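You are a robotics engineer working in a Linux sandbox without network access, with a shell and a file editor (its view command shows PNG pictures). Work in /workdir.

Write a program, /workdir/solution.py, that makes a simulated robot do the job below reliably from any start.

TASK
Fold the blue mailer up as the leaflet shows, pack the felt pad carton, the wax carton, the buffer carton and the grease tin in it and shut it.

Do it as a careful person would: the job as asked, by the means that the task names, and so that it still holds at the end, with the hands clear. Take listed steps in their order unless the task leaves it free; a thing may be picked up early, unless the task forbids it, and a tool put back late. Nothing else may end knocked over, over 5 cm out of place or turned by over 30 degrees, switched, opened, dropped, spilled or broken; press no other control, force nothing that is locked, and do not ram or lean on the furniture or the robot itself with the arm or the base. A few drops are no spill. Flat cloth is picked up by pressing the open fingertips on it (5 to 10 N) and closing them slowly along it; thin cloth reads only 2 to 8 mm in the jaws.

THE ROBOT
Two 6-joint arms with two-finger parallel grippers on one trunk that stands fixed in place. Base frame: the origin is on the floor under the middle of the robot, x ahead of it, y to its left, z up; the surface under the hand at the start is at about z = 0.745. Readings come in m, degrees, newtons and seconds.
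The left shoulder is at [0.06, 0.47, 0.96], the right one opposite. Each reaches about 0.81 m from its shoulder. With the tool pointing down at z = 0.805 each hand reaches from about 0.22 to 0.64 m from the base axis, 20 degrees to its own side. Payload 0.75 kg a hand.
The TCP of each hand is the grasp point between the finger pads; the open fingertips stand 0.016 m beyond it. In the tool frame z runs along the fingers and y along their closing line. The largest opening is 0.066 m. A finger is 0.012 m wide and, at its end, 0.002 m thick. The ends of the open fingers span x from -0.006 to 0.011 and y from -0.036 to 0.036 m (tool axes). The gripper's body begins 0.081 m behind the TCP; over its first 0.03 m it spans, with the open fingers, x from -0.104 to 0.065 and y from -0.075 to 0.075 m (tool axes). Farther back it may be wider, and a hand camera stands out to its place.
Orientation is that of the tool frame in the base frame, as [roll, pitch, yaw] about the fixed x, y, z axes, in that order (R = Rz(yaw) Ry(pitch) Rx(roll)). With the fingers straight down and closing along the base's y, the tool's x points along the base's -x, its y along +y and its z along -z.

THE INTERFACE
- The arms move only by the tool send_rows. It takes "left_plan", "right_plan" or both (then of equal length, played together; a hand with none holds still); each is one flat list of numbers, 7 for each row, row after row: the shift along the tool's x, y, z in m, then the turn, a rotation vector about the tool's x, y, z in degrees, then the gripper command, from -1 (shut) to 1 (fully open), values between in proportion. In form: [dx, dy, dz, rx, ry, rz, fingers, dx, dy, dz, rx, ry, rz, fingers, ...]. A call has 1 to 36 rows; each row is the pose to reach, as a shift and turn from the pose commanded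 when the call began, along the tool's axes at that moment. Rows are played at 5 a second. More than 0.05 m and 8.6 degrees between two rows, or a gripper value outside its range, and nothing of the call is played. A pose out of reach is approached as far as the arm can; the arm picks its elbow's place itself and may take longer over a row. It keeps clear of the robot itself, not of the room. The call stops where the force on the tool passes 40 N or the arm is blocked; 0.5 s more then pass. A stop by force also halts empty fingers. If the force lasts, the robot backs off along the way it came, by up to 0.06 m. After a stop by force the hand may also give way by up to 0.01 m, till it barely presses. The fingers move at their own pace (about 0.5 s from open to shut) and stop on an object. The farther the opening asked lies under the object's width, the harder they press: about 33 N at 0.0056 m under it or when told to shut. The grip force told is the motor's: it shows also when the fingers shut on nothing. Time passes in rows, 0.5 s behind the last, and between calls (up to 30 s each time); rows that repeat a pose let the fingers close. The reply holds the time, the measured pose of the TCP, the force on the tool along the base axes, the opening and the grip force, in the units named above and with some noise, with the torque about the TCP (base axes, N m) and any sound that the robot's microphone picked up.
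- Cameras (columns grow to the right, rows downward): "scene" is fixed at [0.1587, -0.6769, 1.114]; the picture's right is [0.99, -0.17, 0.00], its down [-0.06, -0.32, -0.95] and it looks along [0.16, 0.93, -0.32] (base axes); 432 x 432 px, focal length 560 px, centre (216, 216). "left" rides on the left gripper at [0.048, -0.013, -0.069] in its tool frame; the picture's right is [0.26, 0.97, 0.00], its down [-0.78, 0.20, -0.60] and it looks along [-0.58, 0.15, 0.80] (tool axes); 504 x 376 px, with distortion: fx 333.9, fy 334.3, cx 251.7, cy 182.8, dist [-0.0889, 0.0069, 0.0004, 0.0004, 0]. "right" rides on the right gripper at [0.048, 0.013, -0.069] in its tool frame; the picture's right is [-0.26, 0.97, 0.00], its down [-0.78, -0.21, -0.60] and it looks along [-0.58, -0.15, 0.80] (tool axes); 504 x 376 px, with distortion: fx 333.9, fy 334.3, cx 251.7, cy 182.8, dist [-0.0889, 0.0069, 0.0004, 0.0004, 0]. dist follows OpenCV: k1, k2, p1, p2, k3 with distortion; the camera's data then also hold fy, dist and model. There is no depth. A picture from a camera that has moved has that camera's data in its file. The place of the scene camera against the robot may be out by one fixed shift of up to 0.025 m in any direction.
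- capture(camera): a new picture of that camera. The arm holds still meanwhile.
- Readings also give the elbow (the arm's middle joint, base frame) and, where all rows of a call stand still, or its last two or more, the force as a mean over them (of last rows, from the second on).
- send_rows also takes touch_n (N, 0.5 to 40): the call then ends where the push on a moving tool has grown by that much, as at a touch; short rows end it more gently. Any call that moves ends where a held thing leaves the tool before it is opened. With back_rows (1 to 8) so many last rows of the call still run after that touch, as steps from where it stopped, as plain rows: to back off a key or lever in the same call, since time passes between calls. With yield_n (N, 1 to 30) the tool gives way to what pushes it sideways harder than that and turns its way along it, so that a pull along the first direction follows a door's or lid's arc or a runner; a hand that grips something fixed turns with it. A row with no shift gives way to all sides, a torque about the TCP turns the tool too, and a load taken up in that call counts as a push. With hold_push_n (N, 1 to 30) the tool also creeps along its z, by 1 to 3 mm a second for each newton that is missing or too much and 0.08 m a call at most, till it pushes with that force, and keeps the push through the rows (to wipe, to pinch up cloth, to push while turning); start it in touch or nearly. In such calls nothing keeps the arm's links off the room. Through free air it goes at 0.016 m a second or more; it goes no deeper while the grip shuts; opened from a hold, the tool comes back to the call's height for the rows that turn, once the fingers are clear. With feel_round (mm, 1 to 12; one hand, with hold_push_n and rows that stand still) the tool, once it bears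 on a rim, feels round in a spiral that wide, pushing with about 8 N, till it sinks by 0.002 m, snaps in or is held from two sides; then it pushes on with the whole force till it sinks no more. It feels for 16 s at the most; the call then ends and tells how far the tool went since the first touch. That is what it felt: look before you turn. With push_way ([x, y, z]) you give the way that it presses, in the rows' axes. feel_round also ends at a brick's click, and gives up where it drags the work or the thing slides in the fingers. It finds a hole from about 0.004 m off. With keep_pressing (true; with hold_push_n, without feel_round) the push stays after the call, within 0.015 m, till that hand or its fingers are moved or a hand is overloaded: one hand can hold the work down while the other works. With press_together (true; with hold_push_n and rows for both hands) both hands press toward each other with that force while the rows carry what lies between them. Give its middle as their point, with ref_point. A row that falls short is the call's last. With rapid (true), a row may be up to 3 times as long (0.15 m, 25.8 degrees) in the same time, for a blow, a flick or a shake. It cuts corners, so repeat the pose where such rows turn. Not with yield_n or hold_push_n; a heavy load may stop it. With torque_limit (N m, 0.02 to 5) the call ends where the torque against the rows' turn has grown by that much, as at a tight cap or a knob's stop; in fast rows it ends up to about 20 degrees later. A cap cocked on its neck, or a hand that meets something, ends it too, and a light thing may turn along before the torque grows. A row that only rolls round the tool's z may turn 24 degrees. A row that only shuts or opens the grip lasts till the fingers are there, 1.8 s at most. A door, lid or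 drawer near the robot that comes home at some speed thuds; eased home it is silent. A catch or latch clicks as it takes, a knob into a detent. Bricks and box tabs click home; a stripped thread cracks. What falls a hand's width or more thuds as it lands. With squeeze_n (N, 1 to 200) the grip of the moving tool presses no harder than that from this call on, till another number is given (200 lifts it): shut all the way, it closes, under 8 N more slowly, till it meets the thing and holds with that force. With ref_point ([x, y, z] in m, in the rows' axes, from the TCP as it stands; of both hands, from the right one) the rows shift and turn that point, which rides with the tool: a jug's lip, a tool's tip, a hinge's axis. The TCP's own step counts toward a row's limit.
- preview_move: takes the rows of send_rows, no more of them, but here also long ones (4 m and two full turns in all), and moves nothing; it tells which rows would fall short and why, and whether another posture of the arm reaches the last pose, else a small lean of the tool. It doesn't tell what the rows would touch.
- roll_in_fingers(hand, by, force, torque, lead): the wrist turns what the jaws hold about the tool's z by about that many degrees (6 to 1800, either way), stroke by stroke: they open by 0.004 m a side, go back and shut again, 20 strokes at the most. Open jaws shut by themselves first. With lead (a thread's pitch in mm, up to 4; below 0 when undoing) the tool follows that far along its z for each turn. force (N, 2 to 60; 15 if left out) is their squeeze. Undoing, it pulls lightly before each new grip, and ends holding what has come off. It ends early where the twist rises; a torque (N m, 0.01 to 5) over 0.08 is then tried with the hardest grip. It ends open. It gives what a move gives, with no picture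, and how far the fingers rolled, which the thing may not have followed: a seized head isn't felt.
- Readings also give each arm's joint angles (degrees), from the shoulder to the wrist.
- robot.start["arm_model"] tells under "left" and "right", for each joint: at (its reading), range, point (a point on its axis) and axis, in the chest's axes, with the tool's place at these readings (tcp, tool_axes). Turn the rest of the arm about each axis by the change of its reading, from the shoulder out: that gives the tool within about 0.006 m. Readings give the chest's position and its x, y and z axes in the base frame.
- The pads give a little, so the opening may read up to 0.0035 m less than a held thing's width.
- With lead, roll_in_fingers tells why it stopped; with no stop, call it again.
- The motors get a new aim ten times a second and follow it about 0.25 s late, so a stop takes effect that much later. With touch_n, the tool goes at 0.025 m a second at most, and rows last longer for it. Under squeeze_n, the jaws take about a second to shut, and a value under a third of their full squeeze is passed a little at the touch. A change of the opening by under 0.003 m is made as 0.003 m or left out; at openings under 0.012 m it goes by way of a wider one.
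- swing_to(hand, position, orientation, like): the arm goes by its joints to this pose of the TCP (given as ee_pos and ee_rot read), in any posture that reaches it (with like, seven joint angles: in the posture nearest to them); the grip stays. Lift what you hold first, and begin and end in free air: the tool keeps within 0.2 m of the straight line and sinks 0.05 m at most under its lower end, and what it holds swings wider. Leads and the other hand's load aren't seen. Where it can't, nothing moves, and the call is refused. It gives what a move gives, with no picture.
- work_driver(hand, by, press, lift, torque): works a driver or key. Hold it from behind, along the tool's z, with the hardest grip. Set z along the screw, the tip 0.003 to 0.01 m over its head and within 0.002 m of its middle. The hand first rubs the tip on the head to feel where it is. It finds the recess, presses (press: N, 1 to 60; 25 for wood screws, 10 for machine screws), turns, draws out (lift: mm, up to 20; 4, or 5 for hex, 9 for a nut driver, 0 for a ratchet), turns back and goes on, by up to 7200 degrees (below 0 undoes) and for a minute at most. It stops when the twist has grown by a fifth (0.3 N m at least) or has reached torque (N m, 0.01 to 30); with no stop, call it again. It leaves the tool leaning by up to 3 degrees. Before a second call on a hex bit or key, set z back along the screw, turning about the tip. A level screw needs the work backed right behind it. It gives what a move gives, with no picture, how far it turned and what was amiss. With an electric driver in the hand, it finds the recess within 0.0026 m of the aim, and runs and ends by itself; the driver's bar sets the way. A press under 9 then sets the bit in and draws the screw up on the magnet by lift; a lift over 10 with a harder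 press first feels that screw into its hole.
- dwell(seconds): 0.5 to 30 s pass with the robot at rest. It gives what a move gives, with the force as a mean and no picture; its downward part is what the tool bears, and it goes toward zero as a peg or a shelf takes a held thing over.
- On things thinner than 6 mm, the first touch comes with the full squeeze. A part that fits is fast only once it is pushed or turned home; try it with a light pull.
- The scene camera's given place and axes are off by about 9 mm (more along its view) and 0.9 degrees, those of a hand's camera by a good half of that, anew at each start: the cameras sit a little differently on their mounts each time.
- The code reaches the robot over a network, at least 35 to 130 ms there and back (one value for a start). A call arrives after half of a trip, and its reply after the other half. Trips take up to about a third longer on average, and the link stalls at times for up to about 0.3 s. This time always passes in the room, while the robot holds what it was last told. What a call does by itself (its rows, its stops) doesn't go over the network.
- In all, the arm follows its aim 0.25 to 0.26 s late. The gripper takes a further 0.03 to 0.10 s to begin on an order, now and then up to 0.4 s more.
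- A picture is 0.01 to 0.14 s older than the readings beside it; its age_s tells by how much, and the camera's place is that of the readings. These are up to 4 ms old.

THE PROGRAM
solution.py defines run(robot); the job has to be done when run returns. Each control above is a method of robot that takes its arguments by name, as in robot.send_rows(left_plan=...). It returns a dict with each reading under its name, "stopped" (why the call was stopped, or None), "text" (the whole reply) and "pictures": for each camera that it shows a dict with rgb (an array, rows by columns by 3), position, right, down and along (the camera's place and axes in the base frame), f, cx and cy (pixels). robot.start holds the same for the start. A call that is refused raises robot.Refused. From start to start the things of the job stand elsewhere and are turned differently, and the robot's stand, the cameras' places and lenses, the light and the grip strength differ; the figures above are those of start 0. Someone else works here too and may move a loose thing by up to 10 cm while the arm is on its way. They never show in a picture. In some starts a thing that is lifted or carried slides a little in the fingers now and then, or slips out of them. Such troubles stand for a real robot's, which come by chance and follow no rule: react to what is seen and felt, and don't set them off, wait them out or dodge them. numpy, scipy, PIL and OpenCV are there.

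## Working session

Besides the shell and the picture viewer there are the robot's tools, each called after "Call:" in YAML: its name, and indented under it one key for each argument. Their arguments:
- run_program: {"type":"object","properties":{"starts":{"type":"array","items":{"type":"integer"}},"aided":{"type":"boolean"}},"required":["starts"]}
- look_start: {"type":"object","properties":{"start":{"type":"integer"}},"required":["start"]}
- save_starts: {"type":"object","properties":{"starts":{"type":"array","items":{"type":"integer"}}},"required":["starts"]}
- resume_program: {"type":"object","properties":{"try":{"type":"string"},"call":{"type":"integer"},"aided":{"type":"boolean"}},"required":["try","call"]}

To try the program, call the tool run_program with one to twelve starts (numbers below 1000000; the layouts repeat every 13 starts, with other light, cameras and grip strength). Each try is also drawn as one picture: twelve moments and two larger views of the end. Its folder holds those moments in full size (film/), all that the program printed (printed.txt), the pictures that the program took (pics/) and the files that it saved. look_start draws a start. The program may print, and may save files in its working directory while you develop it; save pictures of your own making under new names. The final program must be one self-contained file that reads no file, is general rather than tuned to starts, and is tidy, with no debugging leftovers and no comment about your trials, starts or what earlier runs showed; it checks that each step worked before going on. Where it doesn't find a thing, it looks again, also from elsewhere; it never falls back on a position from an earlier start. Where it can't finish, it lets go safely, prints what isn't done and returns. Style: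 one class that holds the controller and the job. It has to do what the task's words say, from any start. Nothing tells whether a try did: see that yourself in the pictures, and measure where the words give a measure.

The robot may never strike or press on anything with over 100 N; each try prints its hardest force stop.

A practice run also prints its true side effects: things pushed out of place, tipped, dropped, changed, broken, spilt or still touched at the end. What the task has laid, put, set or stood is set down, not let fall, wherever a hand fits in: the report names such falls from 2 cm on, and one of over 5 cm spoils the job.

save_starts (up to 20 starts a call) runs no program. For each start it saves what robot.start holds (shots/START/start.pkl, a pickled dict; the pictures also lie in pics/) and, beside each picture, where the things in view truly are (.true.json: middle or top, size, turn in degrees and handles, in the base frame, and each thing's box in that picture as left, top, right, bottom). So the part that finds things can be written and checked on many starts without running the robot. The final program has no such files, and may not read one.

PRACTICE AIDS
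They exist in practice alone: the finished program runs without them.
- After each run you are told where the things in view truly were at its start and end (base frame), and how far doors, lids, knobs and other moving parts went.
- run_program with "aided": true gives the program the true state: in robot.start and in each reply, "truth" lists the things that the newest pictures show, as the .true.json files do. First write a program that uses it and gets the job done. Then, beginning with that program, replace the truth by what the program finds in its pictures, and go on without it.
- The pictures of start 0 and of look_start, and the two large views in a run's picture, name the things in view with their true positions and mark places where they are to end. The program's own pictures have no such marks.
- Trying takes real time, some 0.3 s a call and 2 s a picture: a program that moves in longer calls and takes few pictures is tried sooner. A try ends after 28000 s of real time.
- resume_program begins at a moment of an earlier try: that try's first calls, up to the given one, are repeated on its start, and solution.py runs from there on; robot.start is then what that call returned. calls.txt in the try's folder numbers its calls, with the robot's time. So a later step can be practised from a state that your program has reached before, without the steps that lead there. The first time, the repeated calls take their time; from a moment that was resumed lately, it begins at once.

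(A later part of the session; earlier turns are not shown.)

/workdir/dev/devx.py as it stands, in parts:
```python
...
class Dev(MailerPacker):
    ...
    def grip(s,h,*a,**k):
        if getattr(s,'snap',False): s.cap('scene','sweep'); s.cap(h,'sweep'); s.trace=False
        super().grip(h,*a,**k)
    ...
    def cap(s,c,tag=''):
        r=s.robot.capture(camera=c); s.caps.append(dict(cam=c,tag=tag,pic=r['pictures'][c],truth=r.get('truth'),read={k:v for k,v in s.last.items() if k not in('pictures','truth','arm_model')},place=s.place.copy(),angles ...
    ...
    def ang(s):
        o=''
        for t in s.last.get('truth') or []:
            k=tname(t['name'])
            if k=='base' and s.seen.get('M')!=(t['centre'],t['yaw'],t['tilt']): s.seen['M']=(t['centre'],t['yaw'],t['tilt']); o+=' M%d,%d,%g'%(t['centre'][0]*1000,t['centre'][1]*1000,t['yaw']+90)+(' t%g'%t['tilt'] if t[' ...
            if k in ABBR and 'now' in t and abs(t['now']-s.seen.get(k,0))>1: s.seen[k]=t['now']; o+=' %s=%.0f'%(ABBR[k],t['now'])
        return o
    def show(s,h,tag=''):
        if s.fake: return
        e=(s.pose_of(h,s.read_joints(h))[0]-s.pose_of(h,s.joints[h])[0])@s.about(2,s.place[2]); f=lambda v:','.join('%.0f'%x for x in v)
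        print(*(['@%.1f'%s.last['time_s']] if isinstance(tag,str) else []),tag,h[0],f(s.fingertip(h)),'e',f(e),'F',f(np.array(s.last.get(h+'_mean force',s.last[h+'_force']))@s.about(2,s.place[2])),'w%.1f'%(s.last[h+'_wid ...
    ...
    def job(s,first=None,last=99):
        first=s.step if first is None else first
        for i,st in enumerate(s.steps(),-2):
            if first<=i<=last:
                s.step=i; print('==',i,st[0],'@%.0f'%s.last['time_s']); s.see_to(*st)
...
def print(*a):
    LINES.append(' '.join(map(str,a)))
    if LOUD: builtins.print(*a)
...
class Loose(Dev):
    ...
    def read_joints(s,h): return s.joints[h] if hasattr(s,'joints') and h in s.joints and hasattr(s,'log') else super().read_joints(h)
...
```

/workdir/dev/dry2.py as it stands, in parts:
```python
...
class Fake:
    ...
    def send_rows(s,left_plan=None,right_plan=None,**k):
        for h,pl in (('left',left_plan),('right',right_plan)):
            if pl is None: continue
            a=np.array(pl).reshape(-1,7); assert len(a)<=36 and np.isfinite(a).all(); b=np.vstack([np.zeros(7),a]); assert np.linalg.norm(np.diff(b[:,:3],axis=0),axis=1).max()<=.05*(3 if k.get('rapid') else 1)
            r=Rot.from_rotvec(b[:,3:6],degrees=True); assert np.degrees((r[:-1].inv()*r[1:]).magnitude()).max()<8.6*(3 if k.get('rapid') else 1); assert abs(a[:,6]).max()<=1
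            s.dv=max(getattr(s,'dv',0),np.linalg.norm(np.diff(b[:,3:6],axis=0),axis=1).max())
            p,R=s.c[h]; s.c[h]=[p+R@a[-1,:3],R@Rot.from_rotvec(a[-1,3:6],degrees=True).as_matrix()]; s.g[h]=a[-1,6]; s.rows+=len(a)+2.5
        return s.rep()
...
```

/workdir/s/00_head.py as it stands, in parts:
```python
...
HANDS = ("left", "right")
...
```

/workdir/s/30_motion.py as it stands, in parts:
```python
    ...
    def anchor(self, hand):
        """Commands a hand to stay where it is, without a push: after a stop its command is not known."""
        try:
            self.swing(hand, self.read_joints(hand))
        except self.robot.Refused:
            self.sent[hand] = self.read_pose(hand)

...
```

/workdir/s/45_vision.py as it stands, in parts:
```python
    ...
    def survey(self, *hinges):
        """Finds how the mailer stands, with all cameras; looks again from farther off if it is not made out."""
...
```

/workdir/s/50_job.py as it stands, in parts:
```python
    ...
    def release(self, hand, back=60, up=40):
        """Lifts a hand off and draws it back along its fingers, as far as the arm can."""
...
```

```bash
cd /workdir && cat s/00_head.py s/10_init.py s/30_motion.py s/40_plan.py
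```

```text
"""Folds a roll-end mailer, packs four goods in it and shuts it.

Lengths are in mm, angles in degrees, forces in N. The mailer's frame has u toward the lid, v to the left
and z up from the table. A panel's angle is 0 when it lies flat in its parent's plane and 90 when folded.
"""
import copy
import re

import cv2
import numpy as np
from scipy.sparse.csgraph import dijkstra
from scipy.spatial import cKDTree
from scipy.spatial.distance import cdist
from scipy.spatial.transform import Rotation

HANDS = ("left", "right")
SIDE = {"left": 1, "right": -1}
TABLE = 745.0
CARD = 3.0
OPEN = 66.0
DOWN = np.array([0, 0, -1.0])

# The arms: shoulder places, joint ranges, and how the joints give under weight, friction and load.
SHOULDER = {"left": np.array([60.0, 470, 960]), "right": np.array([60.0, -470, 960])}
SHOULDER_RADIUS = 90
JOINT_RANGE = np.array([[-175, -104, 16, -175, -103, -175], [175, 70, 178, 175, 126, 175]])
STIFFNESS = np.radians([92, 265, 227, 37, 37, 15]) * 1000
FRICTION = np.array([0.22, 0.53, 0.43, 0.2, 0.15, 0.2])
SAG = np.array([0, 0.145, 0.13, 0.75, 0.6, 0]) / 1000
PLATFORM = (178, 846)
REACH = 565

# The left gripper behind its fingers, as boxes in the tool frame: lowest and highest corner. The right is its mirror image.
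HAND_BOXES = np.array([[[-33, -75, -111], [33, 75, -81]], [[-112, -22, -140], [-33, 22, -96]],
                       [[30, -28, -105], [65, 6, -64]], [[-35, -35, -235], [35, 35, -111]]], "f")

# The blank. Each panel: parent, a point of its hinge, its direction away from the hinge, its outline.
EAR = [(63, 100), (124.5, 100), (122.4, 132.2), (108.7, 157.3), (67, 157.3), (63, 155.3)]
PANELS = {
    "base": (None, (0, 0), (0, 0), [(-61.5, -103.4), (61.5, -103.4), (61.5, 103.4), (-61.5, 103.4)]),
    "front wall": ("base", (-61.5, 0), (-1, 0), [(-61.5, 100), (-126.4, 100), (-126.4, -100), (-61.5, -100)]),
    "back wall": ("base", (61.5, 0), (1, 0), [(61.5, -100), (126.3, -100), (126.3, 100), (61.5, 100)]),
    "lid": ("back wall", (126.3, 0), (1, 0), [(126.3, -92), (246.3, -92), (246.3, 92), (126.3, 92)]),
    "flap": ("lid", (246.3, 0), (1, 0), [(246.3, 87), (285.3, 87), (295.2, 83.7), (302.4, 75.4), (304.5, 65),
             (304.5, -65), (302.4, -75.4), (295.2, -83.7), (285.3, -87), (246.3, -87)])}
for side, sign in SIDE.items():
    for name, parent, hinge, outline in (
            ("front ear", "front wall", 100, [(-u, v) for u, v in EAR]),
            ("back ear", "back wall", 100, EAR),
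            ("wing", "lid", 92, [(129.2, 92), (239.5, 92), (219.9, 147.7), (180.1, 147.8), (157.6, 133.3),
                                 (142, 119.1), (133.3, 105.7)]),
            ("outer wall", "base", 103.4, [(-63, 103.4), (63, 103.4), (63, 168.3), (-63, 168.3)]),
            ("wall top", f"{side} outer wall", 168.3, [(-59, 168.3), (59, 168.3), (59, 175), (-59, 175)]),
            ("inner wall", f"{side} wall top", 175, [(-59, 175), (59, 175), (55.9, 238.6), (-55.9, 238.6)])):
        PANELS[f"{side} {name}"] = (parent, (0, sign * hinge), (0, sign), [(u, sign * v) for u, v in outline])

# Two strips that cover the seams of the flat blank, so that it counts as one sheet.
STRIPS = [[(-55, -238), (55, -238), (55, 238), (-55, 238)], [(-116, -86), (285, -86), (285, 86), (-116, 86)]]

# The goods in packing order: length, width, and hue as a direction from the table's colour.
GOODS = {"felt pad carton": (70, 42, 194), "wax carton": (85, 26, 8), "buffer carton": (55, 40, -52),
         "grease tin": (41, 41, -88)}
SLOTS = dict(zip(GOODS, [(4, 42), (4, -1), (25, -43), (-24, -43)]))
GOODS_HEIGHT = 18.0
BOARD = (280, 150, 9.0)
TABLE_TINT = np.array([1.13, 1, 0.76])

PACKING_PLACE = (360, 33, 13)
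SHUTTING_PLACE = (410, 70, -20)


class MailerPacker:
    def __init__(self, robot):
        self.robot = robot
        self.last = robot.start
        self.random = np.random.default_rng(0)
        self.offset = {hand: np.zeros(6) for hand in HANDS}
        self.stand = {hand: np.zeros(5) for hand in HANDS}
        self.bearings = []
        self.locked = set()
        self.mount = {camera: np.zeros(6) for camera in (*HANDS, "scene")}
        self.balance = {}
        self.bias = {hand: np.zeros(6) for hand in HANDS}
        self.slack = {hand: np.zeros(6) for hand in HANDS}
        self.force = {hand: np.zeros(3) for hand in HANDS}
        self.opening = {hand: OPEN for hand in HANDS}
        self.firmness = {hand: 1.0 for hand in HANDS}
        self.sent = {hand: self.read_pose(hand) for hand in HANDS}
        self.joints = {hand: self.read_joints(hand) for hand in HANDS}
        self.place = np.zeros(3)
        self.angles = dict.fromkeys(PANELS, 0.0)
        self.obstacles = {}
        self.carried = None
        self.clicked = False
        self.holder = self.hold = self.home = self.spots = None
        self.table_end = np.inf
        self.things = {}
        self.eye = {hand: self.view(hand, robot.start["pictures"][hand])["pose"] for hand in HANDS}
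        self.outlines = {name: np.array(panel[3], float) for name, panel in PANELS.items()}
        self.panel_points = {name: self.fill(panel[3]) for name, panel in PANELS.items()}
        self.hand_points = self.hand_surface()
        leans = [(x, y) for x in range(-80, 81, 10) for y in range(-80, 81, 10) if np.hypot(x, y) <= 81]
        self.turns = np.array([self.lean(np.degrees(np.arctan2(y, x)), np.hypot(x, y), 0)
                               @ self.about(2, np.degrees(np.arctan2(y, x)) + spin)
                               for x, y in leans for spin in range(0, 360, 15)])

    # ---- moving the arms ----

    @staticmethod
    def other(hand):
        return HANDS[hand == "left"]

    def read_pose(self, hand):
        return (np.array(self.last[f"{hand}_ee_pos"]) * 1000,
                Rotation.from_euler("xyz", self.last[f"{hand}_ee_rot"], degrees=True).as_matrix())

    def read_joints(self, hand):
        """The joint readings, taken from the tool's pose, which is told more finely."""
        return self.solve(hand, *self.read_pose(hand), np.delete(self.last[f"{hand}_joint angles"], 2))

    def fingertip(self, hand, finger=0):
        """Where the end of a finger (-1, 1), or the middle between both, now is in the mailer's frame."""
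        position, axes = self.pose_of(hand, self.read_joints(hand))
        return self.to_mailer(position + axes @ [2, finger * self.last[f"{hand}_width"] * 500, 16])

    def aim(self, hand, joints, force):
        """The pose to command so that the soft joints come to these readings while the tool pushes so."""
        position, axes, origins, frames = self.links(hand, joints)
        sign = -SIDE[hand]
        pivots = [frame[:, k] * s for frame, k, s in zip(frames, (2, 1, 1, 0, 1, 0), (sign, 1, 1, sign, 1, sign))]
        masses = ((0.79, origins[1] + frames[1] @ [20, 0, 230]), (0.32, origins[2] + frames[2] @ [105, 0, 0]),
                  (0.41, origins[2] + frames[2] @ [250, 0, 0]), (0.115, origins[3] + frames[4] @ [46, 0, 10]),
                  (0.6, position + axes @ [-25, 0, -95]))
        weight = [sum(np.cross(centre - origins[j], [0, 0, -9.81 * mass]) @ pivots[j]
                      for mass, centre in masses[max(j - 1, 0):]) for j in range(6)]
        load = (np.cross(pivots, position - np.array(origins)) @ force) / STIFFNESS
        return self.links(hand, joints - SAG * weight + FRICTION * self.slack[hand] + load + self.bias[hand])[:2]

    def play(self, hand, rows, rest=1, **how):
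        """Sends rows of joint readings, opening and force to one arm; a stop on the way raises RuntimeError."""
        rows = rows + rows[-1:] * rest
        while rows:
            origin, frame = previous = self.sent[hand]
            plan, batch, turned = [], [], np.zeros(3)
            while rows and len(plan) < 36 and np.linalg.norm(turned) < 85:
                joints, opening, force = rows[0]
                self.slack[hand] = np.clip(self.slack[hand] + (joints - self.joints[hand]) / 0.15, -1, 1)
                self.joints[hand], self.opening[hand], self.force[hand] = rows[0]
                position, axes = self.aim(hand, joints, force)
                turn = Rotation.from_matrix(previous[1].T @ axes).as_rotvec(degrees=True)
                share = 1 / max(1, np.linalg.norm(position - previous[0]) / 48, np.linalg.norm(turn) / 7.6)
                previous = (previous[0] + share * (position - previous[0]),
                            previous[1] @ Rotation.from_rotvec(share * turn, degrees=True).as_matrix())
                turned = Rotation.from_matrix(frame.T @ previous[1]).as_rotvec(degrees=True)
                plan.append([*(frame.T @ (previous[0] - origin) / 1000), *turned, opening / 33 - 1])
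                batch.append(rows[0])
                rows = rows[int(share == 1):]
            self.last = self.robot.send_rows(**{f"{hand}_plan": np.ravel(plan).tolist()}, **how)
            self.sent[hand] = previous
            self.clicked |= "click" in self.last["text"]
            stopped = self.last["stopped"] or ("out of reach" if "out of reach" in self.last["text"] else None)
            if stopped:
                aims = {each: (self.joints[each], self.opening[each], self.force[each]) for each in HANDS}
                for each in HANDS:
                    self.anchor(each)
                if "left the tool" not in stopped or self.carried:
                    raise RuntimeError(f"the {hand} arm was stopped: {stopped}")
                self.play(self.other(hand), [aims[self.other(hand)]], 0)
                rows = batch[int(re.search(r"row (\d+)", stopped)[1]) - 1:] + rows

    def anchor(self, hand):
        """Commands a hand to stay where it is, without a push: after a stop its command is not known."""
        try:
            self.swing(hand, self.read_joints(hand))
        except self.robot.Refused:
            self.sent[hand] = self.read_pose(hand)

    def swing(self, hand, joints):
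        """Takes an arm by its joints to these readings."""
        self.joints[hand], self.force[hand], self.slack[hand] = joints, np.zeros(3), np.zeros(6)
        position, axes = self.sent[hand] = self.aim(hand, self.joints[hand], self.force[hand])
        self.last = self.robot.swing_to(
            hand=hand, position=(position / 1000).tolist(), like=np.insert(self.joints[hand], 2, 0).tolist(),
            orientation=Rotation.from_matrix(axes).as_euler("xyz", degrees=True).tolist())

    def grip(self, hand, opening, rest=2, squeeze=200):
        """Moves the fingers only."""
        self.play(hand, [(self.joints[hand], opening, self.force[hand])], rest, squeeze_n=squeeze)

    def rows_along(self, hand, targets, pace):
        """The rows that take the TCP along straight lines through (position, axes, opening, force); None if it cannot go so."""
        rows, joints = [], self.joints[hand]
        start = (*self.pose_of(hand, self.joints[hand]), self.opening[hand], self.force[hand])
        for target in targets:
            turn = Rotation.from_matrix(start[1].T @ target[1]).as_rotvec()
            count = 1 + int(max(np.linalg.norm(target[0] - start[0]) / pace, np.degrees(np.linalg.norm(turn)) / 6))
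            for share in np.arange(1, count + 1) / count:
                position, _, opening, force = (a + share * (b - a) for a, b in zip(start[:4], target))
                axes = start[1] @ Rotation.from_rotvec(share * turn).as_matrix()
                joints = self.joints_for(hand, position, axes, joints)
                rows.append((joints, opening, force))
            start = target
        joints = np.array([self.joints[hand]] + [row[0] for row in rows])
        inside = (joints[1:] > JOINT_RANGE[0] - 2) & (joints[1:] < JOINT_RANGE[1] + 2)
        return rows if inside.all() and np.abs(np.diff(joints, axis=0)).max() < 60 else None

    def follow(self, hand, targets, pace=12, rest=1):
        """Moves the TCP along straight lines, at pace mm a row."""
        rows = self.rows_along(hand, targets, pace)
        if not rows:
            raise RuntimeError(f"the {hand} arm cannot follow its way")
        self.play(hand, rows, rest)

    def nudge(self, hand, by=(0, 0, 0), opening=None, force=None, **how):
        """Shifts the hand along the mailer's axes, and changes its opening or its push."""
        position, axes = self.pose_of(hand, self.joints[hand])
        turn = self.about(2, self.place[2])
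        self.follow(hand, [(position + turn @ by, axes, self.opening[hand] if opening is None else opening,
                            self.force[hand] if force is None else turn @ force)], **how)

    def settle(self, hand):
        """Trims the aim of a hand in free air till it stands where it should."""
        for _ in range(4):
            wanted, found = self.joints[hand], self.read_joints(hand)
            if np.linalg.norm(self.pose_of(hand, wanted)[0] - self.pose_of(hand, found)[0]) < 0.8:
                break
            error = np.where(np.abs(wanted - found) > 0.06, wanted - found, 0)
            self.bias[hand] += 0.7 * error * (np.abs(self.slack[hand]) > 0.5)
            self.slack[hand] = np.where(error != 0, np.sign(error), self.slack[hand])
            self.play(hand, [(wanted, self.opening[hand], self.force[hand])])

    # ---- planning ----

    def stage(self, point, turns, opening=0.0, finger=0, push=None, force=(0, 0, 0), touch=(), angles=None, back=0,
              facing=0.35, place=None):
        """One stop on a hand's way: the tool poses to choose from that put a fingertip at a point.

        All is in the mailer's frame, or in that of another place. finger is 0 for the middle, or a direction for the finger lying that way.
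        With push, the tip's face that looks that way comes to the point. back draws the hand back along its fingers.
        """
        turns = np.reshape(turns, (-1, 3, 3))
        tips, cost = turns @ [2, 0, 16 + back], 0
        if np.any(finger):
            tips = tips + turns[..., 1] * np.sign(turns[..., 1] @ finger)[:, None] * (opening / 2 + 1)
        if push is not None:
            depth = np.abs(push @ turns[..., :2]) @ [6, 1 if np.any(finger) else opening / 2 + 2]
            tips = tips + depth[:, None] * push
            cost = (np.maximum(facing - turns[..., 2] @ push, 0) / 0.07) ** 2
        heading = self.about(2, (self.place if place is None else place)[2])
        return dict(position=self.to_base(point - tips, place), axes=heading @ turns, opening=opening,
                    force=heading @ force, touch=touch, angles=angles, cost=cost)

    def choose(self, hand, stages, onward=False, rigid=False, leap=None):
        """The cheapest run of tool poses through the stages: clear of things, off the joints' ends, smooth.

        onward starts from the hand's present pose; rigid keeps one choice throughout; leap is a stage reached through free air.
        """
        before, total, trail = self.joints[hand][None], np.zeros(1), []
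        for stage in stages:
            joints = np.vstack([self.joints_for(hand, stage["position"], stage["axes"], wrist) for wrist in (1, -1)])
            margin = np.minimum(joints - JOINT_RANGE[0], JOINT_RANGE[1] - joints).min(1)
            margin = np.minimum(margin, np.abs(joints[:, 4]) - 6)
            kept = np.flatnonzero(margin > 3)
            if not len(kept):
                raise RuntimeError(f"the {hand} arm cannot reach there")
            joints, margin, kept = joints[kept], margin[kept], kept % len(stage["axes"])
            fingers = body = touched = np.full(len(joints), 99.0)
            if stage["touch"] is not None:
                clouds = self.surroundings(hand, stage["angles"], stage["touch"])
                fingers, body, touched = self.room(hand, joints, stage["opening"], clouds, max(-stage["force"][2], 0))
            cost = sum((np.maximum(wanted - gap, 0) / scale) ** 2 for gap, wanted, scale in (
                (fingers, 8, 3), (body, 20, 5), (touched, 0, 2), (margin, 15, 5), (-np.abs(joints[:, 3]), -110, 30)))
            cost = cost + np.broadcast_to(stage["cost"], len(stage["axes"]))[kept]
            flips = joints[:, None, 4] * before[:, 4] < 0
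            steps = cdist(joints, before, "sqeuclidean") + 1e4 * flips
            if len(trail) == leap:
                steps = total + steps / 2000 + 500 * flips
            else:
                steps = total + (steps / 200 + (steps / 1200) ** 3 if trail or onward else np.sqrt(steps) / 100)
            if rigid and trail:
                steps = steps + 1e6 * (kept[:, None] != trail[-1][0])
            total = cost + steps.min(1)
            best = np.argsort(total)[:1500]
            total, before = total[best], joints[best]
            trail.append((kept[best], before, steps.argmin(1)[best]))
            self.note_gaps(np.minimum(fingers + 5, body)[best], len(trail))
        index, way = total.argmin(), []
        for stage, (kept, joints, parents) in zip(stages[::-1], trail[::-1]):
            way.insert(0, (stage["position"][kept[index]], stage["axes"][kept[index]], stage["opening"], stage["force"],
                           joints[index]))
            self.note_gap(index, len(way))
            index = parents[index]
        self.note(hand, way, self.gaps, total.min())
        return way

    def travel(self, hand, target, rest=1):
        """Takes the hand through free air to a pose, round whatever stands in the way."""
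        opening, ends = target[2], np.array([self.joints[hand], target[4]])
        clouds = self.surroundings(hand)

        def gap(joints):
            fingers, body, _ = self.room(hand, joints, max(opening, self.opening[hand]), clouds)
            tips, tools = self.pose_of(hand, joints)
            height = tips[:, 2] + 16 * tools[:, 2, 2] - opening / 2 * np.abs(tools[:, 2, 1]) - TABLE
            height = height - 75 * bool(self.carried)
            return np.minimum(np.minimum(fingers, body), height)

        def line(a, b):
            return np.linspace(a, b, int(np.abs((b - a) * [2, 2, 1.5, 1, 1, 0.7]).max() / 4) + 2)

        shares = self.random.uniform(-0.1, 1.1, (300, 1))
        nodes = ends[0] + shares * (ends[1] - ends[0]) + self.random.normal(size=(300, 6)) * [15, 15, 15, 20, 20, 30]
        tips, tools = self.pose_of(hand, ends)
        backed = [self.joints_for(hand, tips - out * tools[..., 2] + [0, 0, up], tools, ends)
                  for out, up in ((40, 0), (0, 40), (60, 60), (120, 0), (0, 140))]
        nodes = np.vstack([*backed, nodes - [0, 15, 0, 0, 0, 0]])
        nodes = nodes[((nodes > JOINT_RANGE[0] + 5) & (nodes < JOINT_RANGE[1] - 5)).all(1) & (np.abs(nodes[:, 4]) > 15)]
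        nodes = np.vstack([ends, nodes[gap(nodes) > 25]])
        lengths = np.linalg.norm((nodes[:, None] - nodes[None]) * [2, 2, 1.5, 1, 1, 0.7], axis=-1) + 5
        lengths += (600 if self.carried else 60) * (nodes[:, None, 4] * nodes[:, 4] < 0)
        allowed, checked = np.minimum(np.r_[gap(ends) - 2, np.full(len(nodes) - 2, 20)], 20), set()
        while True:
            parents = dijkstra(lengths, False, 1, return_predecessors=True)[1]
            route = [0]
            while route[-1] != 1:
                route.append(parents[route[-1]])
            legs = [leg for leg in zip(route, route[1:]) if leg not in checked]
            if not legs or len(checked) > 400:
                break
            for a, b in legs:
                joints = line(nodes[a], nodes[b])
                steps = np.arange(len(joints))
                short = np.minimum(np.minimum(allowed[a] + steps, allowed[b] + steps[::-1]), 20) - gap(joints)
                lengths[a, b] = lengths[b, a] = lengths[a, b] + 100 * max(short.max(), 0)
                checked.add((a, b))
        rows = []
        for a, b in zip(route, route[1:]):
            for joints in line(nodes[a], nodes[b])[:0:-2][::-1]:
                if abs(joints[4]) > 8 or nodes[a, 4] * nodes[b, 4] > 0:
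                    if joints[4] * (rows[-1][0] if rows else self.joints[hand])[4] < 0:
                        self.play(hand, rows, 0)
                        self.swing(hand, joints)
                        rows = []
                    rows.append((joints, opening, np.zeros(3)))
        self.play(hand, rows, rest)

    def leaning(self, toward, spread=90, tilts=(0, 61)):
        """The tool turns whose fingers lean within a range of tilts and near a heading."""
        fingers = self.turns[:, :, 2]
        tilt = np.degrees(np.arccos(np.clip(-fingers[:, 2], -1, 1)))
        aside = (np.degrees(np.arctan2(fingers[:, 1], fingers[:, 0])) - toward + 180) % 360 - 180
        return self.turns[(tilt >= tilts[0] - 0.1) & (tilt <= tilts[1] + 0.1) & ((np.abs(aside) <= spread) | (tilt < 1))]

    def forking(self, toward, tilts, sways=(0,), twists=(0,)):
        """The tool turns whose closing line runs toward a heading, tilted along it and swayed about it."""
        return np.array([self.about(2, toward + twist) @ self.about(1, -tilt) @ self.about(0, sway) @ self.lean(0, 0, roll)
                         for twist in twists for tilt in tilts for sway in sways for roll in (90, -90)])

    def note(self, *what):
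        pass
```

```bash
cd /workdir && cat dev/mk2.sh dev/j.sh dev/devx.py dev/e70.py; grep -n -i "wing folded" -A14 runs/121_start41/trace.txt | cut -c1-220 | head -70
```

```text
#!/bin/bash
# mk2.sh experiment.py [RUN CALL]... -> solution.py (dev build, with the controller states of those moments inlined), then dry run
cd /workdir; cat s/[0-8]*.py dev/devx.py "$1" > solution.py; shift
python3 - "$@" <<'P' >> solution.py
import sys,glob,pickle,base64,zlib,os
ST={}; a=sys.argv[1:]
for run,c in zip(a[::2],a[1::2]):
    d=glob.glob(f'/workdir/runs/{run}')[0]; L=[l.split() for l in open(d+'/calls.txt') if l.split()[0].isdigit()]
    if c[0]=='t': c=[l[0] for l in L if float(l[1])<=float(c[1:])+.06][-1]
    c=[l[0] for l in L if int(l[0])<=int(c) and l[-1]=='send_rows'][-1]; t=[float(l[1]) for l in L if l[0]==c][0]
    S=pickle.load(open(d+'/states.pkl','rb')); k=max(x for x in S if x<=t+.06); ST[t]=base64.b64encode(zlib.compress(pickle.dumps(S[k]))).decode(); print('state',k,run,'call',c,file=sys.stderr)
print(f'STATES={ST!r}')
P
ulimit -v 5000000; python3 -u dev/dry2.py ${START:-4} $1 2>/tmp/err || grep -v "^ *[~^]*$" /tmp/err | tail -${TB:-3}
#!/bin/bash
# j.sh LAST [RUN [CALL]] : job build up to step LAST; PRE = python lines run before the job; NODRY skips the dry run
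cd /workdir; (sed "s/    s.job(None,LAST)/    ${PRE:-pass}; s.job(${FIRST:-None},$1)/" dev/ej.py) > /tmp/ej.py; dev/mk2.sh /tmp/ej.py "${@:2}" > /tmp/o.txt; tail -${N:-1} /tmp/o.txt | cut -c1-190

import pickle,time,sys,copy,base64,zlib
KEEP=('firmness','stand','locked','offset','mount','balance','things','holder','home','spots','table_end','step','holdname','eye','bias','slack','force','opening','sent','joints','place','angles','obstacles')
ABBR={'front wall':'fw','back wall':'bw','lid':'lid','flap':'flap','base':'base'}
for sd in HANDS:
    for k,v in {'back ear':'be','front ear':'fe','wing':'w','outer wall':'ow','wall top':'wt','inner wall':'iw'}.items(): ABBR[sd+' '+k]=sd[0]+v
FULL={v:k for k,v in ABBR.items()}
def tname(n): return 'base' if n=='blue mailer' else n[12:].replace('lid wing','wing').replace('tuck ','') if n.startswith('blue mailer') else None
CEN={'base':(0,0),'back wall':(94.1,0),'front wall':(-93.9,0),'lid':(186.5,0),'flap':(275.5,0)}
for sd,sg in SIDE.items():
    for k,v in {'back ear':(92.6,127.6),'front ear':(-92.6,127.6),'wing':(187,116.3),'outer wall':(0,135.9),'wall top':(0,171.7),'inner wall':(0,207.1)}.items(): CEN[sd+' '+k]=(v[0],sg*v[1])
class Dev(MailerPacker):
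    def __init__(s,robot):
        t0=robot.start['time_s']; STATE=globals().get('STATE') or (STATES and (next(iter(STATES.values())) if type(robot).__name__=='Fake' else STATES[min(STATES,key=lambda t:abs(t-t0))]))
        if STATE: pics=robot.start.get('pictures'); robot.start['pictures']={h:'x' for h in HANDS}
        super().__init__(robot)
        if STATE: robot.start['pictures']=pics
        s.caps=[]; s.seen={}; s.fake=type(robot).__name__=='Fake'; np.set_printoptions(suppress=True,linewidth=200)
        s.states={}; s.trace=False; s.obs=[]
        if s.fake: robot.owner=s
        s.step=-2
        if STATE:
            s.__dict__.update(pickle.loads(zlib.decompress(base64.b64decode(STATE)))); hn=getattr(s,'holdname',None); s.hold=hn and (getattr(s,hn[0]),*hn[1:]); s.keep()
        if STATE and s.fake:
            robot.q={h:s.joints[h] for h in HANDS}; robot.c={h:[s.sent[h][0]/1000,s.sent[h][1]] for h in HANDS}; robot.g={h:s.opening[h]/33-1 for h in HANDS}; s.last=robot.rep()
    def truth(s):
        T={tname(t['name']):t for t in s.last.get('truth') or []}
        s.tru={**getattr(s,'tru',{}),**{k:t['now'] for k,t in T.items() if k in PANELS and 'now' in t}}
        return {k:t['now'] for k,t in T.items() if k in PANELS and 'now' in t},(np.array([T['base']['centre'][0]*1000,T['base']['centre'][1]*1000,T['base']['yaw']+90]) if 'base' in T else None)
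    def view(s,c,data=None):
        if data=='x': return {'pose':None}
        if data is not None: return super().view(c,data)
        r=s.robot.capture(camera=c); s.last={**s.last,'truth':r.get('truth')}; v=super().view(c,r['pictures'][c])
        v['truth']=s.truth(); v['t']=s.last['time_s']; s.keep()
        return v
    def observe(s,views,hinges=()):
        if s.fake: return True
        rec=dict(views=[{**{k:x for k,x in v.items() if k!='rays'},'rgb':cv2.imencode('.png',v['rgb'].clip(0,255).astype(np.uint8))[1]} for v in views],hinges=hinges,place=s.place.copy(),angles=dict(s.angles),offset=copy.deepcopy(s.offset),stand=copy.deepcopy(s.stand),mount=copy.deepcopy(s.mount))
        ok=super().observe(views,hinges); A={}; P=None
        for v in views: A.update(v['truth'][0]); P=v['truth'][1] if v['truth'][1] is not None else P
        rec.update(true=A,trueplace=P,outplace=s.place.copy(),out=dict(s.angles)); s.obs.append(rec); s.keep()
        print('@%.0f obs%d'%(s.last['time_s'],len(s.obs)-1),'%.2f'%s.discord(s.mailer_misfit(views)),'%.0f,%.0f,%.0f'%tuple(s.place),'' if P is None else 'e%.0f,%.0f,%.0f'%tuple(s.place-P),*['%s=%.0f'%(ABBR[k],a)+('(%.0f)'%A[k] if k in A and abs(A[k]-a)>2.5 else '' if k in A else '?') for k,a in s.angles.items() if k in hinges or abs(A.get(k,a)-a)>4 or abs(a-rec['angles'][k])>4])
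        return ok
    def note_bearings(s,V):
        if s.fake: return
        print('@%.0f cal'%s.last['time_s'],*['%s%.0f'%(v['camera'][0]+('-' if v['joints'] is not None and v['joints'][4]<0 else ''),100*s.discord(s.mailer_misfit([v],True))) for v in V],*[s.stand[h].round(1) for h in HANDS])
    def note_gaps(s,g,n): s.G=([] if n==1 else s.G)+[g]
    def note_gap(s,i,n): s.gaps=[s.G[-n][i]]+([] if n==1 else s.gaps)
    def note_patch(s,n,b,p): print('@%.0f patch'%s.last['time_s'],n,b.round(),p.round())
    def is_unmoved(s,v,n): return True if s.fake else super().is_unmoved(v,n)
    def keep(s):
        s.holdname=s.hold and (s.hold[0].__name__,*s.hold[1:])
        s.states[s.last['time_s']]=copy.deepcopy({k:getattr(s,k) for k in KEEP if hasattr(s,k)})
    def play(s,*a,**k):
        try: super().play(*a,**k)
        finally: s.keep()
    def follow(s,h,targets,pace=12,rest=1):
        if not s.trace or len(targets)<3: return super().follow(h,targets,pace,rest)
        for i in range(0,len(targets),s.trace):
            super().follow(h,targets[i:i+s.trace],pace,rest if i+s.trace>=len(targets) else 0); s.show(h,min(i+s.trace,len(targets)))
    def flatten(s,h,name,*a):
        s.trace=getattr(s,'wingtrace',0) if 'wing' in name else False; s.snap=not s.fake and 'wing' in name
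        try: super().flatten(h,name,*a)
        finally: s.trace=False; s.snap=False
    def grip(s,h,*a,**k):
        if getattr(s,'snap',False): s.cap('scene','sweep'); s.cap(h,'sweep'); s.trace=False
        super().grip(h,*a,**k)
    def cal4(s):
        s.offset={'left':np.array([0.68,0.65,-0.65,-3.04,1.9,-1.74]),'right':np.array([2.5,1.68,-1.55,-7.36,0.78,-2.97])}
    def at(s,x,y,hd,**A): s.place=np.array([x,y,hd],float); s.angles.update({FULL[k]:v for k,v in A.items()})
    def rehome(s,dz=8):
        for h in HANDS:
            p,R=s.pose_of(h,s.read_joints(h)); q=s.joints_for(h,p+[0,0,dz],R,s.read_joints(h)); p,R=s.aim(h,q,np.zeros(3))
            s.opening[h]=min(66,s.last[h+'_width']*1000)
            s.last=s.robot.swing_to(hand=h,position=(p/1000).tolist(),orientation=Rotation.from_matrix(R).as_euler('xyz',degrees=True).tolist(),like=np.insert(q,2,0).tolist()); s.sent[h]=(p,R); s.joints[h]=q
    def cap(s,c,tag=''):
        r=s.robot.capture(camera=c); s.caps.append(dict(cam=c,tag=tag,pic=r['pictures'][c],truth=r.get('truth'),read={k:v for k,v in s.last.items() if k not in('pictures','truth','arm_model')},place=s.place.copy(),angles=dict(s.angles))); s.last={**s.last,'truth':r.get('truth')}; s.keep(); return r
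    def sync(s,pose=True):
        T={tname(t['name']):t for t in s.last.get('truth') or []}; T={k:t for k,t in T.items() if k in PANELS}
        for k,t in T.items():
            if 'now' in t: s.angles[k]=t['now']
        def known(k): return k=='base' or (k in T and known(PANELS[k][0]))
        F=s.fold(s.angles); K=[k for k in T if known(k) and (k=='base' or T[k]['centre'][2]<.80)]
        if len(K)<3 or not pose: return
        A=np.array([F[k][0]@[*CEN[k],1.5]+F[k][1] for k in K])[:,:2]; B=np.array([T[k]['centre'][:2] for k in K])*1000; a=A-A.mean(0); b=B-B.mean(0)
        hd=np.degrees(np.arctan2((a[:,0]*b[:,1]-a[:,1]*b[:,0]).sum(),(a*b).sum())); s.place=np.array([*(B.mean(0)-s.about(2,hd)[:2,:2]@A.mean(0)),hd])
    def ang(s):
        o=''
        for t in s.last.get('truth') or []:
            k=tname(t['name'])
            if k=='base' and s.seen.get('M')!=(t['centre'],t['yaw'],t['tilt']): s.seen['M']=(t['centre'],t['yaw'],t['tilt']); o+=' M%d,%d,%g'%(t['centre'][0]*1000,t['centre'][1]*1000,t['yaw']+90)+(' t%g'%t['tilt'] if t['tilt'] else '')
            if k in ABBR and 'now' in t and abs(t['now']-s.seen.get(k,0))>1: s.seen[k]=t['now']; o+=' %s=%.0f'%(ABBR[k],t['now'])
        return o
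    def show(s,h,tag=''):
        if s.fake: return
        e=(s.pose_of(h,s.read_joints(h))[0]-s.pose_of(h,s.joints[h])[0])@s.about(2,s.place[2]); f=lambda v:','.join('%.0f'%x for x in v)
        print(*(['@%.1f'%s.last['time_s']] if isinstance(tag,str) else []),tag,h[0],f(s.fingertip(h)),'e',f(e),'F',f(np.array(s.last.get(h+'_mean force',s.last[h+'_force']))@s.about(2,s.place[2])),'w%.1f'%(s.last[h+'_width']*1000),s.ang(),*[l for l in s.last['text'].split('\n') if 'sound' in l.lower() or 'click' in l or 'heard' in l])
    def choose(s,hand,stages,*a,**k):
        s.stg=stages; return super().choose(hand,stages,*a,**k)
    def worst(s,hand,stop,stage):
        other=HANDS[hand=='left']; C={**s.obstacles,other:s.hand_cloud(other,s.joints[other],s.opening[other])}
        for n,(R,t) in s.fold({**s.angles,**(stage['angles'] or {})}).items():
            p=s.panel_points[n]@R.T+t; C[ABBR[n]]=s.to_base(p[p[:,2]>6])
        o=[]
        for n,p in C.items():
            if len(p):
                l=(p-stop[0])@stop[1]*[1,SIDE[hand],1]; f,b=s.hand_distance(*l.T,stop[2]); o+=[(b.min(),n+':b%s'%np.round(l[b.argmin()]).astype(int))]+([] if FULL.get(n,n) in stage['touch'] else [(f.min()+5,n+':f')])
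        return ' '.join('%s %.0f'%(n,g) for g,n in sorted(o)[:2])
    def note(s,hand,way,gaps,cost):
        if not s.fake and (cost<8 or sys._getframe(3).f_code.co_name in('park','look_from')): return
        def d(R):
            R=s.about(2,-s.place[2])@R; az=np.degrees(np.arctan2(R[1,2],R[0,2])); t=np.degrees(np.arccos(min(1,-R[2,2]))); M=s.lean(az,t,0).T@R
            return '%.0f/%.0f/%.0f'%(az,t,-np.degrees(np.arctan2(M[1,0],M[0,0])))
        print(sys._getframe(3).f_code.co_name[:9],hand[0],'q5 %.0f'%way[0][4][4],'cost %.0f'%cost,'gap',*['%.0f'%min(g,40) for g in gaps],'|',*[d(way[i][1]) for i in sorted({0,len(way)//3,2*len(way)//3,len(way)-1})],*([s.worst(hand,way[np.argmin(gaps)],s.stg[np.argmin(gaps)])] if min(gaps)<10 else []))
    def pinch(s,h,a,b,sq=200):
        if s.fake: return s.grip(h,0,3,sq)
        return super().pinch(h,a,b,sq)
    def survey_goods(s,n):
        if s.fake: return
        super().survey_goods(n); T={t['name'].replace('spares ',''):t for t in s.last.get('truth') or []}
        print('@%.0f board'%s.last['time_s'],s.things['board'].round(),'end %.0f'%s.table_end,*[k[:4]+str((s.things[k][:2]-np.array(T[k]['centre'][:2])*1000).round()) for k in ['board',*n] if k in T])
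    def note_trouble(s):
        if not s.fake: [s.show(h,'trouble') for h in HANDS]; s.cap('scene'); print('   TROUBLE @%.1f'%s.last['time_s'],s.ang())
        import traceback
        print('   at',*['%s:%d'%(f.name,f.lineno) for f in traceback.extract_tb(sys.exc_info()[2])[1:] if f.name not in('<lambda>',)])
        s.troubles=getattr(s,'troubles',0)+1
        if s.fake or getattr(s,'strict',False) or s.troubles>6: raise KeyboardInterrupt
    def job(s,first=None,last=99):
        first=s.step if first is None else first
        for i,st in enumerate(s.steps(),-2):
            if first<=i<=last:
                s.step=i; print('==',i,st[0],'@%.0f'%s.last['time_s']); s.see_to(*st)
import builtins
LINES=[]
def print(*a):
    LINES.append(' '.join(map(str,a)))
    if LOUD: builtins.print(*a)
LOUD=True
def run(robot):
    global LOUD
    s=Dev(robot); LOUD=s.fake
    try: exp(s); print('DONE @%.0f'%s.last['time_s'])
    except (RuntimeError,KeyboardInterrupt) as e:
        print('ERR',e); s.cap('scene'); print(s.ang())
        if s.fake: raise
    except Exception:
        import traceback; print(traceback.format_exc()[-600:])
        if s.fake: raise
    finally: open('trace.txt','w').write('\n'.join(LINES)+'\n'); builtins.print(LINES[-1][:80]); pickle.dump(s.obs,open('obs.pkl','wb')); pickle.dump(s.states,open('states.pkl','wb')); pickle.dump(s.caps,open('caps.pkl','wb')); pickle.dump([({}, {k:v for k,v in s.last.items() if k!='pictures'})],open('log.pkl','wb'))
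def explain(s,hand,stage):
    J=s.joints_for(hand,stage['position'],stage['axes'],1)
    for i,q in enumerate(J):
        R=s.about(2,-s.place[2])@stage['axes'][i]
        print('f',np.round(R[:,2],2),'cam',np.round(R[:,0],2),'q',np.round(q),s.worst(hand,(stage['position'][i],stage['axes'][i],stage['opening']),stage))
class Loose(Dev):
    """Plans only: hands jump to their targets."""
    def read_joints(s,h): return s.joints[h] if hasattr(s,'joints') and h in s.joints and hasattr(s,'log') else super().read_joints(h)
    def play(s,h,rows,rest=1,**k): s.joints[h],s.opening[h],s.force[h]=rows[-1]
    def follow(s,h,T,pace=12,rest=1,rapid=False):
        q=T[-1][4] if len(T[-1])>4 else s.joints_for(h,*T[-1][:2],s.joints[h])
        if np.isfinite(q).all(): s.joints[h]=q
        s.opening[h]=T[-1][2]
    def travel(s,h,t,rest=1): s.follow(h,[t])
    def note(s,hand,way,gaps,cost):
        if s.loud: super().note(hand,way,gaps,cost)
        s.log.append((sys._getframe(2).f_code.co_name if sys._getframe(2).f_code.co_name!='choose' else sys._getframe(3).f_code.co_name,cost,min(gaps)))
    def score(s,f,loud=False):
        s.log=[]; s.loud=loud
        try: f()
        except RuntimeError as e: s.log.append(('X',999,-99))
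        return ' '.join('%s:%.0f/%.0f'%(n[:4],c,g) for n,c,g in s.log if n!='park')
def exp(s):
    s.place=np.array([380.9,128.2,29.4]); s.angles.update({**s.chain('right',39,57,-3),'back wall':86,'front wall':80})
    for h in HANDS: s.joints[h]=s.read_joints(h)
    s.last=s.robot.send_rows(right_plan=[0,0,0,0,0,0,-1]*4,squeeze_n=200); s.show('right','pinch')
    s.back_off(); s.survey('back wall',*s.chain('right',0))
    if s.fake:
        ck=s.click_side
        def cl(h): ck(h); s.clicked=True
        s.click_side=cl
    s.job(8,11)
196:== 17 right wing folded @1385
197-bend r q5 -45 cost 45 gap 40 20 20 20 20 20 20 19 19 19 33 40 | 90/70/178 67/69/178 20/69/180 41/69/179
198-1 r 67,-133,140 e 2,0,5 F -3,-4,4 w10.5  M409,64,-20 lwt=81 rw=35
199-2 r 57,-126,139 e 3,0,3 F 0,-2,-1 w25.5  rw=37
200-3 r 52,-116,141 e -0,1,4 F -2,-7,5 w40.3  M409,64,-20 rw=58
201-4 r 50,-102,143 e -3,3,6 F -4,-7,4 w52.2  M409,64,-20 t1 rw=80
202-5 r 51,-90,144 e -1,2,7 F -2,-9,4 w52.5  rw=100 lid=0
203-6 r 57,-78,144 e 4,1,7 F -3,-8,4 w46.5  M409,65,-20 rw=120 lid=-2 flap=73
204-7 r 61,-68,142 e 5,-0,6 F -3,-7,4 w38.5  rw=139 lid=-3
205-8 r 60,-60,141 e 1,1,5 F -3,-8,5 w28.7  rw=148
206-9 r 61,-55,141 e -1,1,5 F -4,-8,4 w18.9  rw=162 lid=-1
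207-@1421.8 flat r 61,-55,141 e -1,2,5 F -3,-8,5 w9.5  M409,65,-21 rw=172 lid=1
208-@1432 obs62 0.10 409,69,-20 e0,4,1 lid=-1 rw=93?
209:== 18 left wing folded @1432
210-@1443 obs63 0.10 410,67,-21 e1,2,0
211-clamp_sid r q5 74 cost 9 gap 26 7 | -0/30/0 -0/30/0 fw:f 9 rw:b[ 77  14 -54] 12
212-@1451 obs64 0.10 410,65,-20 e1,0,1
213-@1455.1 pinch r -22,-100,50 e -0,1,4 F -0,3,4 w8.4  M409,66,-21 rwt=81 rw=95
214-@1458 obs65 0.12 411,66,-20 e2,0,1
215-bend l q5 -91 cost 43 gap 40 20 20 20 20 20 20 18 18 18 33 40 | -89/70/-178 -66/69/-179 -20/70/-180 -41/69/-179
216-1 l 63,131,136 e -2,-1,1 F -4,-0,4 w10.1  M410,66,-21 lw=34
217-2 l 52,127,134 e -1,1,-2 F 9,2,-6 w25.2  M410,66,-21 lw=40
218-3 l 48,116,136 e -2,-1,-0 F 10,4,-5 w40.3  lw=62
219-4 l 47,99,136 e -4,-6,-0 F 11,4,-6 w52.2  lw=90 liw=98
220-5 l 49,88,136 e -2,-3,0 F 9,3,-5 w52.2  lw=107 lid=2
221-6 l 52,77,136 e 0,-2,0 F 8,3,-5 w45.8  lw=124 lid=0
222-7 l 56,71,139 e 1,2,3 F -9,3,3 w38.1  M410,66,-21 t1 lw=133 lid=-2
223-8 l 59,65,138 e 1,5,3 F -10,3,4 w29.0  M410,66,-21 lw=144
```

```bash
cd /workdir && cat runs/120_start41/printed.txt; sed -n 960,1060p runs/120_start41/calls.txt | cut -c1-200
```

```text
front wall up: the left arm was stopped: stopped in row 5 (left hand): the force on the tool passed its limit at 40 N (the readings are from after the stop); the commanded pose is now the measured one
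right side locked: the right arm was stopped: out of reach
buffer carton carried: the mailer has been moved
buffer carton carried: the mailer has been moved
Not done (no success in 3 tries): right wing folded, left wing folded, lid shut, board back in its place, lid still shut.
960 1689.0 s send_rows
961 1693.4 s send_rows
962 1697.1 s send_rows
963 1699.6 s send_rows
964 1703.5 s send_rows
965 1705.2 s send_rows
966 1707.4 s send_rows
967 1708.9 s send_rows
968 1711.4 s send_rows
969 1711.5 s capture
970 1711.7 s capture
971 1715.6 s send_rows
972 1717.7 s send_rows
973 1719.0 s swing_to
974 1722.2 s send_rows
975 1724.7 s send_rows
976 1726.5 s send_rows
977 1729.8 s send_rows
978 1731.3 s send_rows
979 1733.4 s send_rows
980 1737.7 s send_rows
981 1741.8 s send_rows
982 1743.8 s send_rows
983 1746.1 s send_rows
984 1747.6 s send_rows
985 1750.9 s send_rows
986 1753.9 s send_rows
987 1754.1 s capture
988 1754.3 s capture
989 1758.0 s send_rows
990 1761.5 s send_rows
991 1762.8 s send_rows
992 1765.3 s send_rows
993 1767.2 s send_rows
994 1769.2 s send_rows
995 1770.7 s send_rows
996 1772.5 s send_rows
997 1777.7 s send_rows
998 1781.8 s send_rows
999 1783.4 s send_rows
1000 1786.2 s send_rows
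1001 1787.7 s send_rows
1002 1791.0 s send_rows
1003 1793.8 s send_rows
1004 1794.0 s capture
1005 1794.2 s capture
1006 1797.9 s send_rows
1007 1801.3 s send_rows
1008 1802.8 s send_rows
1009 1805.3 s send_rows
1010 1807.2 s send_rows
1011 1809.3 s send_rows
1012 1810.7 s send_rows
1013 1812.6 s send_rows
1014 1817.8 s send_rows
1015 1821.9 s send_rows
1016 1823.7 s send_rows
1017 1826.4 s send_rows
1018 1827.9 s send_rows
1019 1831.2 s send_rows
1020 1834.3 s send_rows
1021 1834.5 s capture
1022 1834.6 s capture
1023 1835.8 s swing_to
1024 1837.2 s send_rows
1025 1838.9 s send_rows
1026 1839.8 s swing_to
1027 1840.6 s swing_to
1028 1842.0 s send_rows
1029 1843.6 s send_rows
1030 1844.5 s swing_to
```

```bash
cd /workdir && cat > dev/e71.py <<'E'
def exp(s):
    s.place=np.array([409.5,67.3,-20.6]); s.angles.update({'right wing':80,'left wing':0})
    for h in HANDS: s.joints[h]=s.read_joints(h)
    for c in ('scene','right','left'): s.cap(c,'after'); print(c,s.ang())
    for h in HANDS: s.show(h,'swept')
    s.last=s.robot.send_rows(right_plan=[0,0,0,0,0,0,-1]*4,squeeze_n=200); s.show('right','pinch')
    for c in ('scene','right'): s.cap(c,'pinched'); print(c,s.ang())
    s.anchor('right'); s.grip('right',50); s.release('right',70,10)
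    s.survey('lid','right wing')
    s.angles['right wing']=min(s.angles['right wing'],79)
    s.wingtrace=1; s.job(17,17)
E
START=41 dev/mk2.sh dev/e71.py 121_start41 t1421 | tail -8
```

```text
  File "/workdir/dev/dry2.py", line 6, in __init__
    s.start=pickle.load(open(f'/workdir/shots/{n}/start.pkl','rb'))
FileNotFoundError: [Errno 2] No such file or directory: '/workdir/shots/41/start.pkl'
state 1419.4 121_start41 call 787
```

```bash
cd /workdir && START=2 dev/mk2.sh dev/e71.py 121_start41 t1421 | tail -8
```

```text
park r q5 -26 cost 1 gap 40 | 80/58/-44
== 17 right wing folded @1602
bend r q5 -74 cost 8 gap 40 20 20 20 20 19 19 18 19 19 31 40 | 11/68/180 14/68/180 20/69/180 17/69/180
flatten r q5 -77 cost 3 gap 40 20 40 40 40 40 40 32 26 21 | 80/90/-180 80/90/-180 80/90/-180 80/90/-180
park r q5 -26 cost 1 gap 40 | 80/58/-44
DONE @1602
DONE @1602
dry ok: robot 52 s, cpu 1.5 s, max rotvec step 8.0
state 1419.4 121_start41 call 787
```

Call:
resume_program:
  try: "120_start41"
  call: 981
  aided: true

```text
start 41: the program ran to its end; ended at 1806 s after 39 calls; force stops 1, the hardest at 40 N; side effects: spares box left side is still touched; spares box left inner is still touched; picture: runs/124_start41/film.png
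truly, at the start (base frame, m): blue mailer middle [0.316, 0.228, 0.746], turned -72.0 degrees; felt pad carton middle [0.39, -0.311, 0.763], turned -180.0 degrees; blue mailer inside top [0.32, 0.23, 0.748], turned -72.0 degrees; wax carton middle [0.39, -0.243, 0.763], turned -180.0 degrees; buffer carton middle [0.39, -0.177, 0.763], turned -180.0 degrees; grease tin middle [0.348, -0.107, 0.763], turned -180.0 degrees; blue mailer right back ear middle [0.444, 0.137, 0.746], turned to 0.0 degrees (shut 90.0, open 0.0); blue mailer right outer wall middle [0.359, 0.099, 0.746], turned to 0.0 degrees (shut 90.0, open 0.0); spares board middle [0.39, -0.213, 0.749], turned -180.0 degrees; blue mailer right wall top middle [0.37, 0.065, 0.746], turned to 0.0 degrees (shut 90.0, open 0.0); blue mailer back wall middle [0.405, 0.258, 0.746], turned to -0.0 degrees (shut 90.0, open 0.0); blue mailer right inner wall middle [0.381, 0.032, 0.746], turned to 0.0 degrees (shut 90.0, open 0.0); blue mailer right front ear middle [0.268, 0.078, 0.746], turned to -0.0 degrees (shut 90.0, open 0.0); blue mailer right lid wing middle [0.53, 0.177, 0.746], turned to 0.0 degrees (shut 90.0, open 0.0); blue mailer front wall middle [0.227, 0.199, 0.746], turned to 0.0 degrees (shut 90.0, open 0.0); blue mailer lid middle [0.493, 0.287, 0.746], turned to -0.0 degrees (shut 90.0, open 0.0)
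truly, at the end (base frame, m): blue mailer middle [0.418, 0.073, 0.746], turned -108.0 degrees; felt pad carton middle [0.434, 0.12, 0.757], turned -14.0 degrees; blue mailer inside top [0.422, 0.072, 0.748], turned -108.0 degrees; wax carton middle [0.423, 0.071, 0.757], turned 162.0 degrees; buffer carton middle [0.427, 0.02, 0.757], turned 160.0 degrees; grease tin middle [0.381, 0.038, 0.757], turned 163.0 degrees; blue mailer left wall top middle [0.449, 0.168, 0.812], turned to 82.7 degrees (shut 90.0, open 0.0); blue mailer left inner wall middle [0.448, 0.165, 0.78], turned to 97.7 degrees (shut 90.0, open 0.0); blue mailer left outer wall middle [0.45, 0.171, 0.779], turned to 90.3 degrees (shut 90.0, open 0.0); blue mailer front wall middle [0.36, 0.092, 0.779], turned to 90.3 degrees (shut 90.0, open 0.0); blue mailer left lid wing middle [0.514, 0.164, 0.872], turned to 0.9 degrees (shut 90.0, open 0.0); blue mailer back wall middle [0.477, 0.054, 0.779], turned to 89.5 degrees (shut 90.0, open 0.0); blue mailer lid middle [0.479, 0.053, 0.871], turned to -1.0 degrees (shut 90.0, open 0.0); blue mailer tuck flap middle [0.453, 0.062, 0.938], turned to 76.8 degrees (shut 90.0, open 0.0); blue mailer right inner wall middle [0.388, -0.019, 0.781], turned to 99.4 degrees (shut 90.0, open 0.0); blue mailer right wall top middle [0.387, -0.022, 0.812], turned to 80.0 degrees (shut 90.0, open 0.0)
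truly, parts that move: blue mailer right back ear turns from 90 (shut) to 0 (open) degrees: 0 at the start, -10.2 to 144.8 on the way, 89.6 at the end; blue mailer right outer wall turns from 90 (shut) to 0 (open) degrees: 0 at the start, 0 to 90.4 on the way, 89.7 at the end; blue mailer right wall top turns from 90 (shut) to 0 (open) degrees: 0 at the start, 0 to 115.4 on the way, 80 at the end; blue mailer back wall turns from 90 (shut) to 0 (open) degrees: -0 at the start, -0 to 148 on the way, 89.5 at the end; blue mailer right inner wall turns from 90 (shut) to 0 (open) degrees: 0 at the start, -0.8 to 121.2 on the way, 99.4 at the end; blue mailer right front ear turns from 90 (shut) to 0 (open) degrees: -0 at the start, -10.1 to 167.9 on the way, 89.6 at the end; blue mailer right lid wing turns from 90 (shut) to 0 (open) degrees: 0 at the start, -5.8 to 172 on the way, 93.8 at the end; blue mailer front wall turns from 90 (shut) to 0 (open) degrees: 0 at the start, 0 to 148.5 on the way, 90.3 at the end
DONE @1806
```

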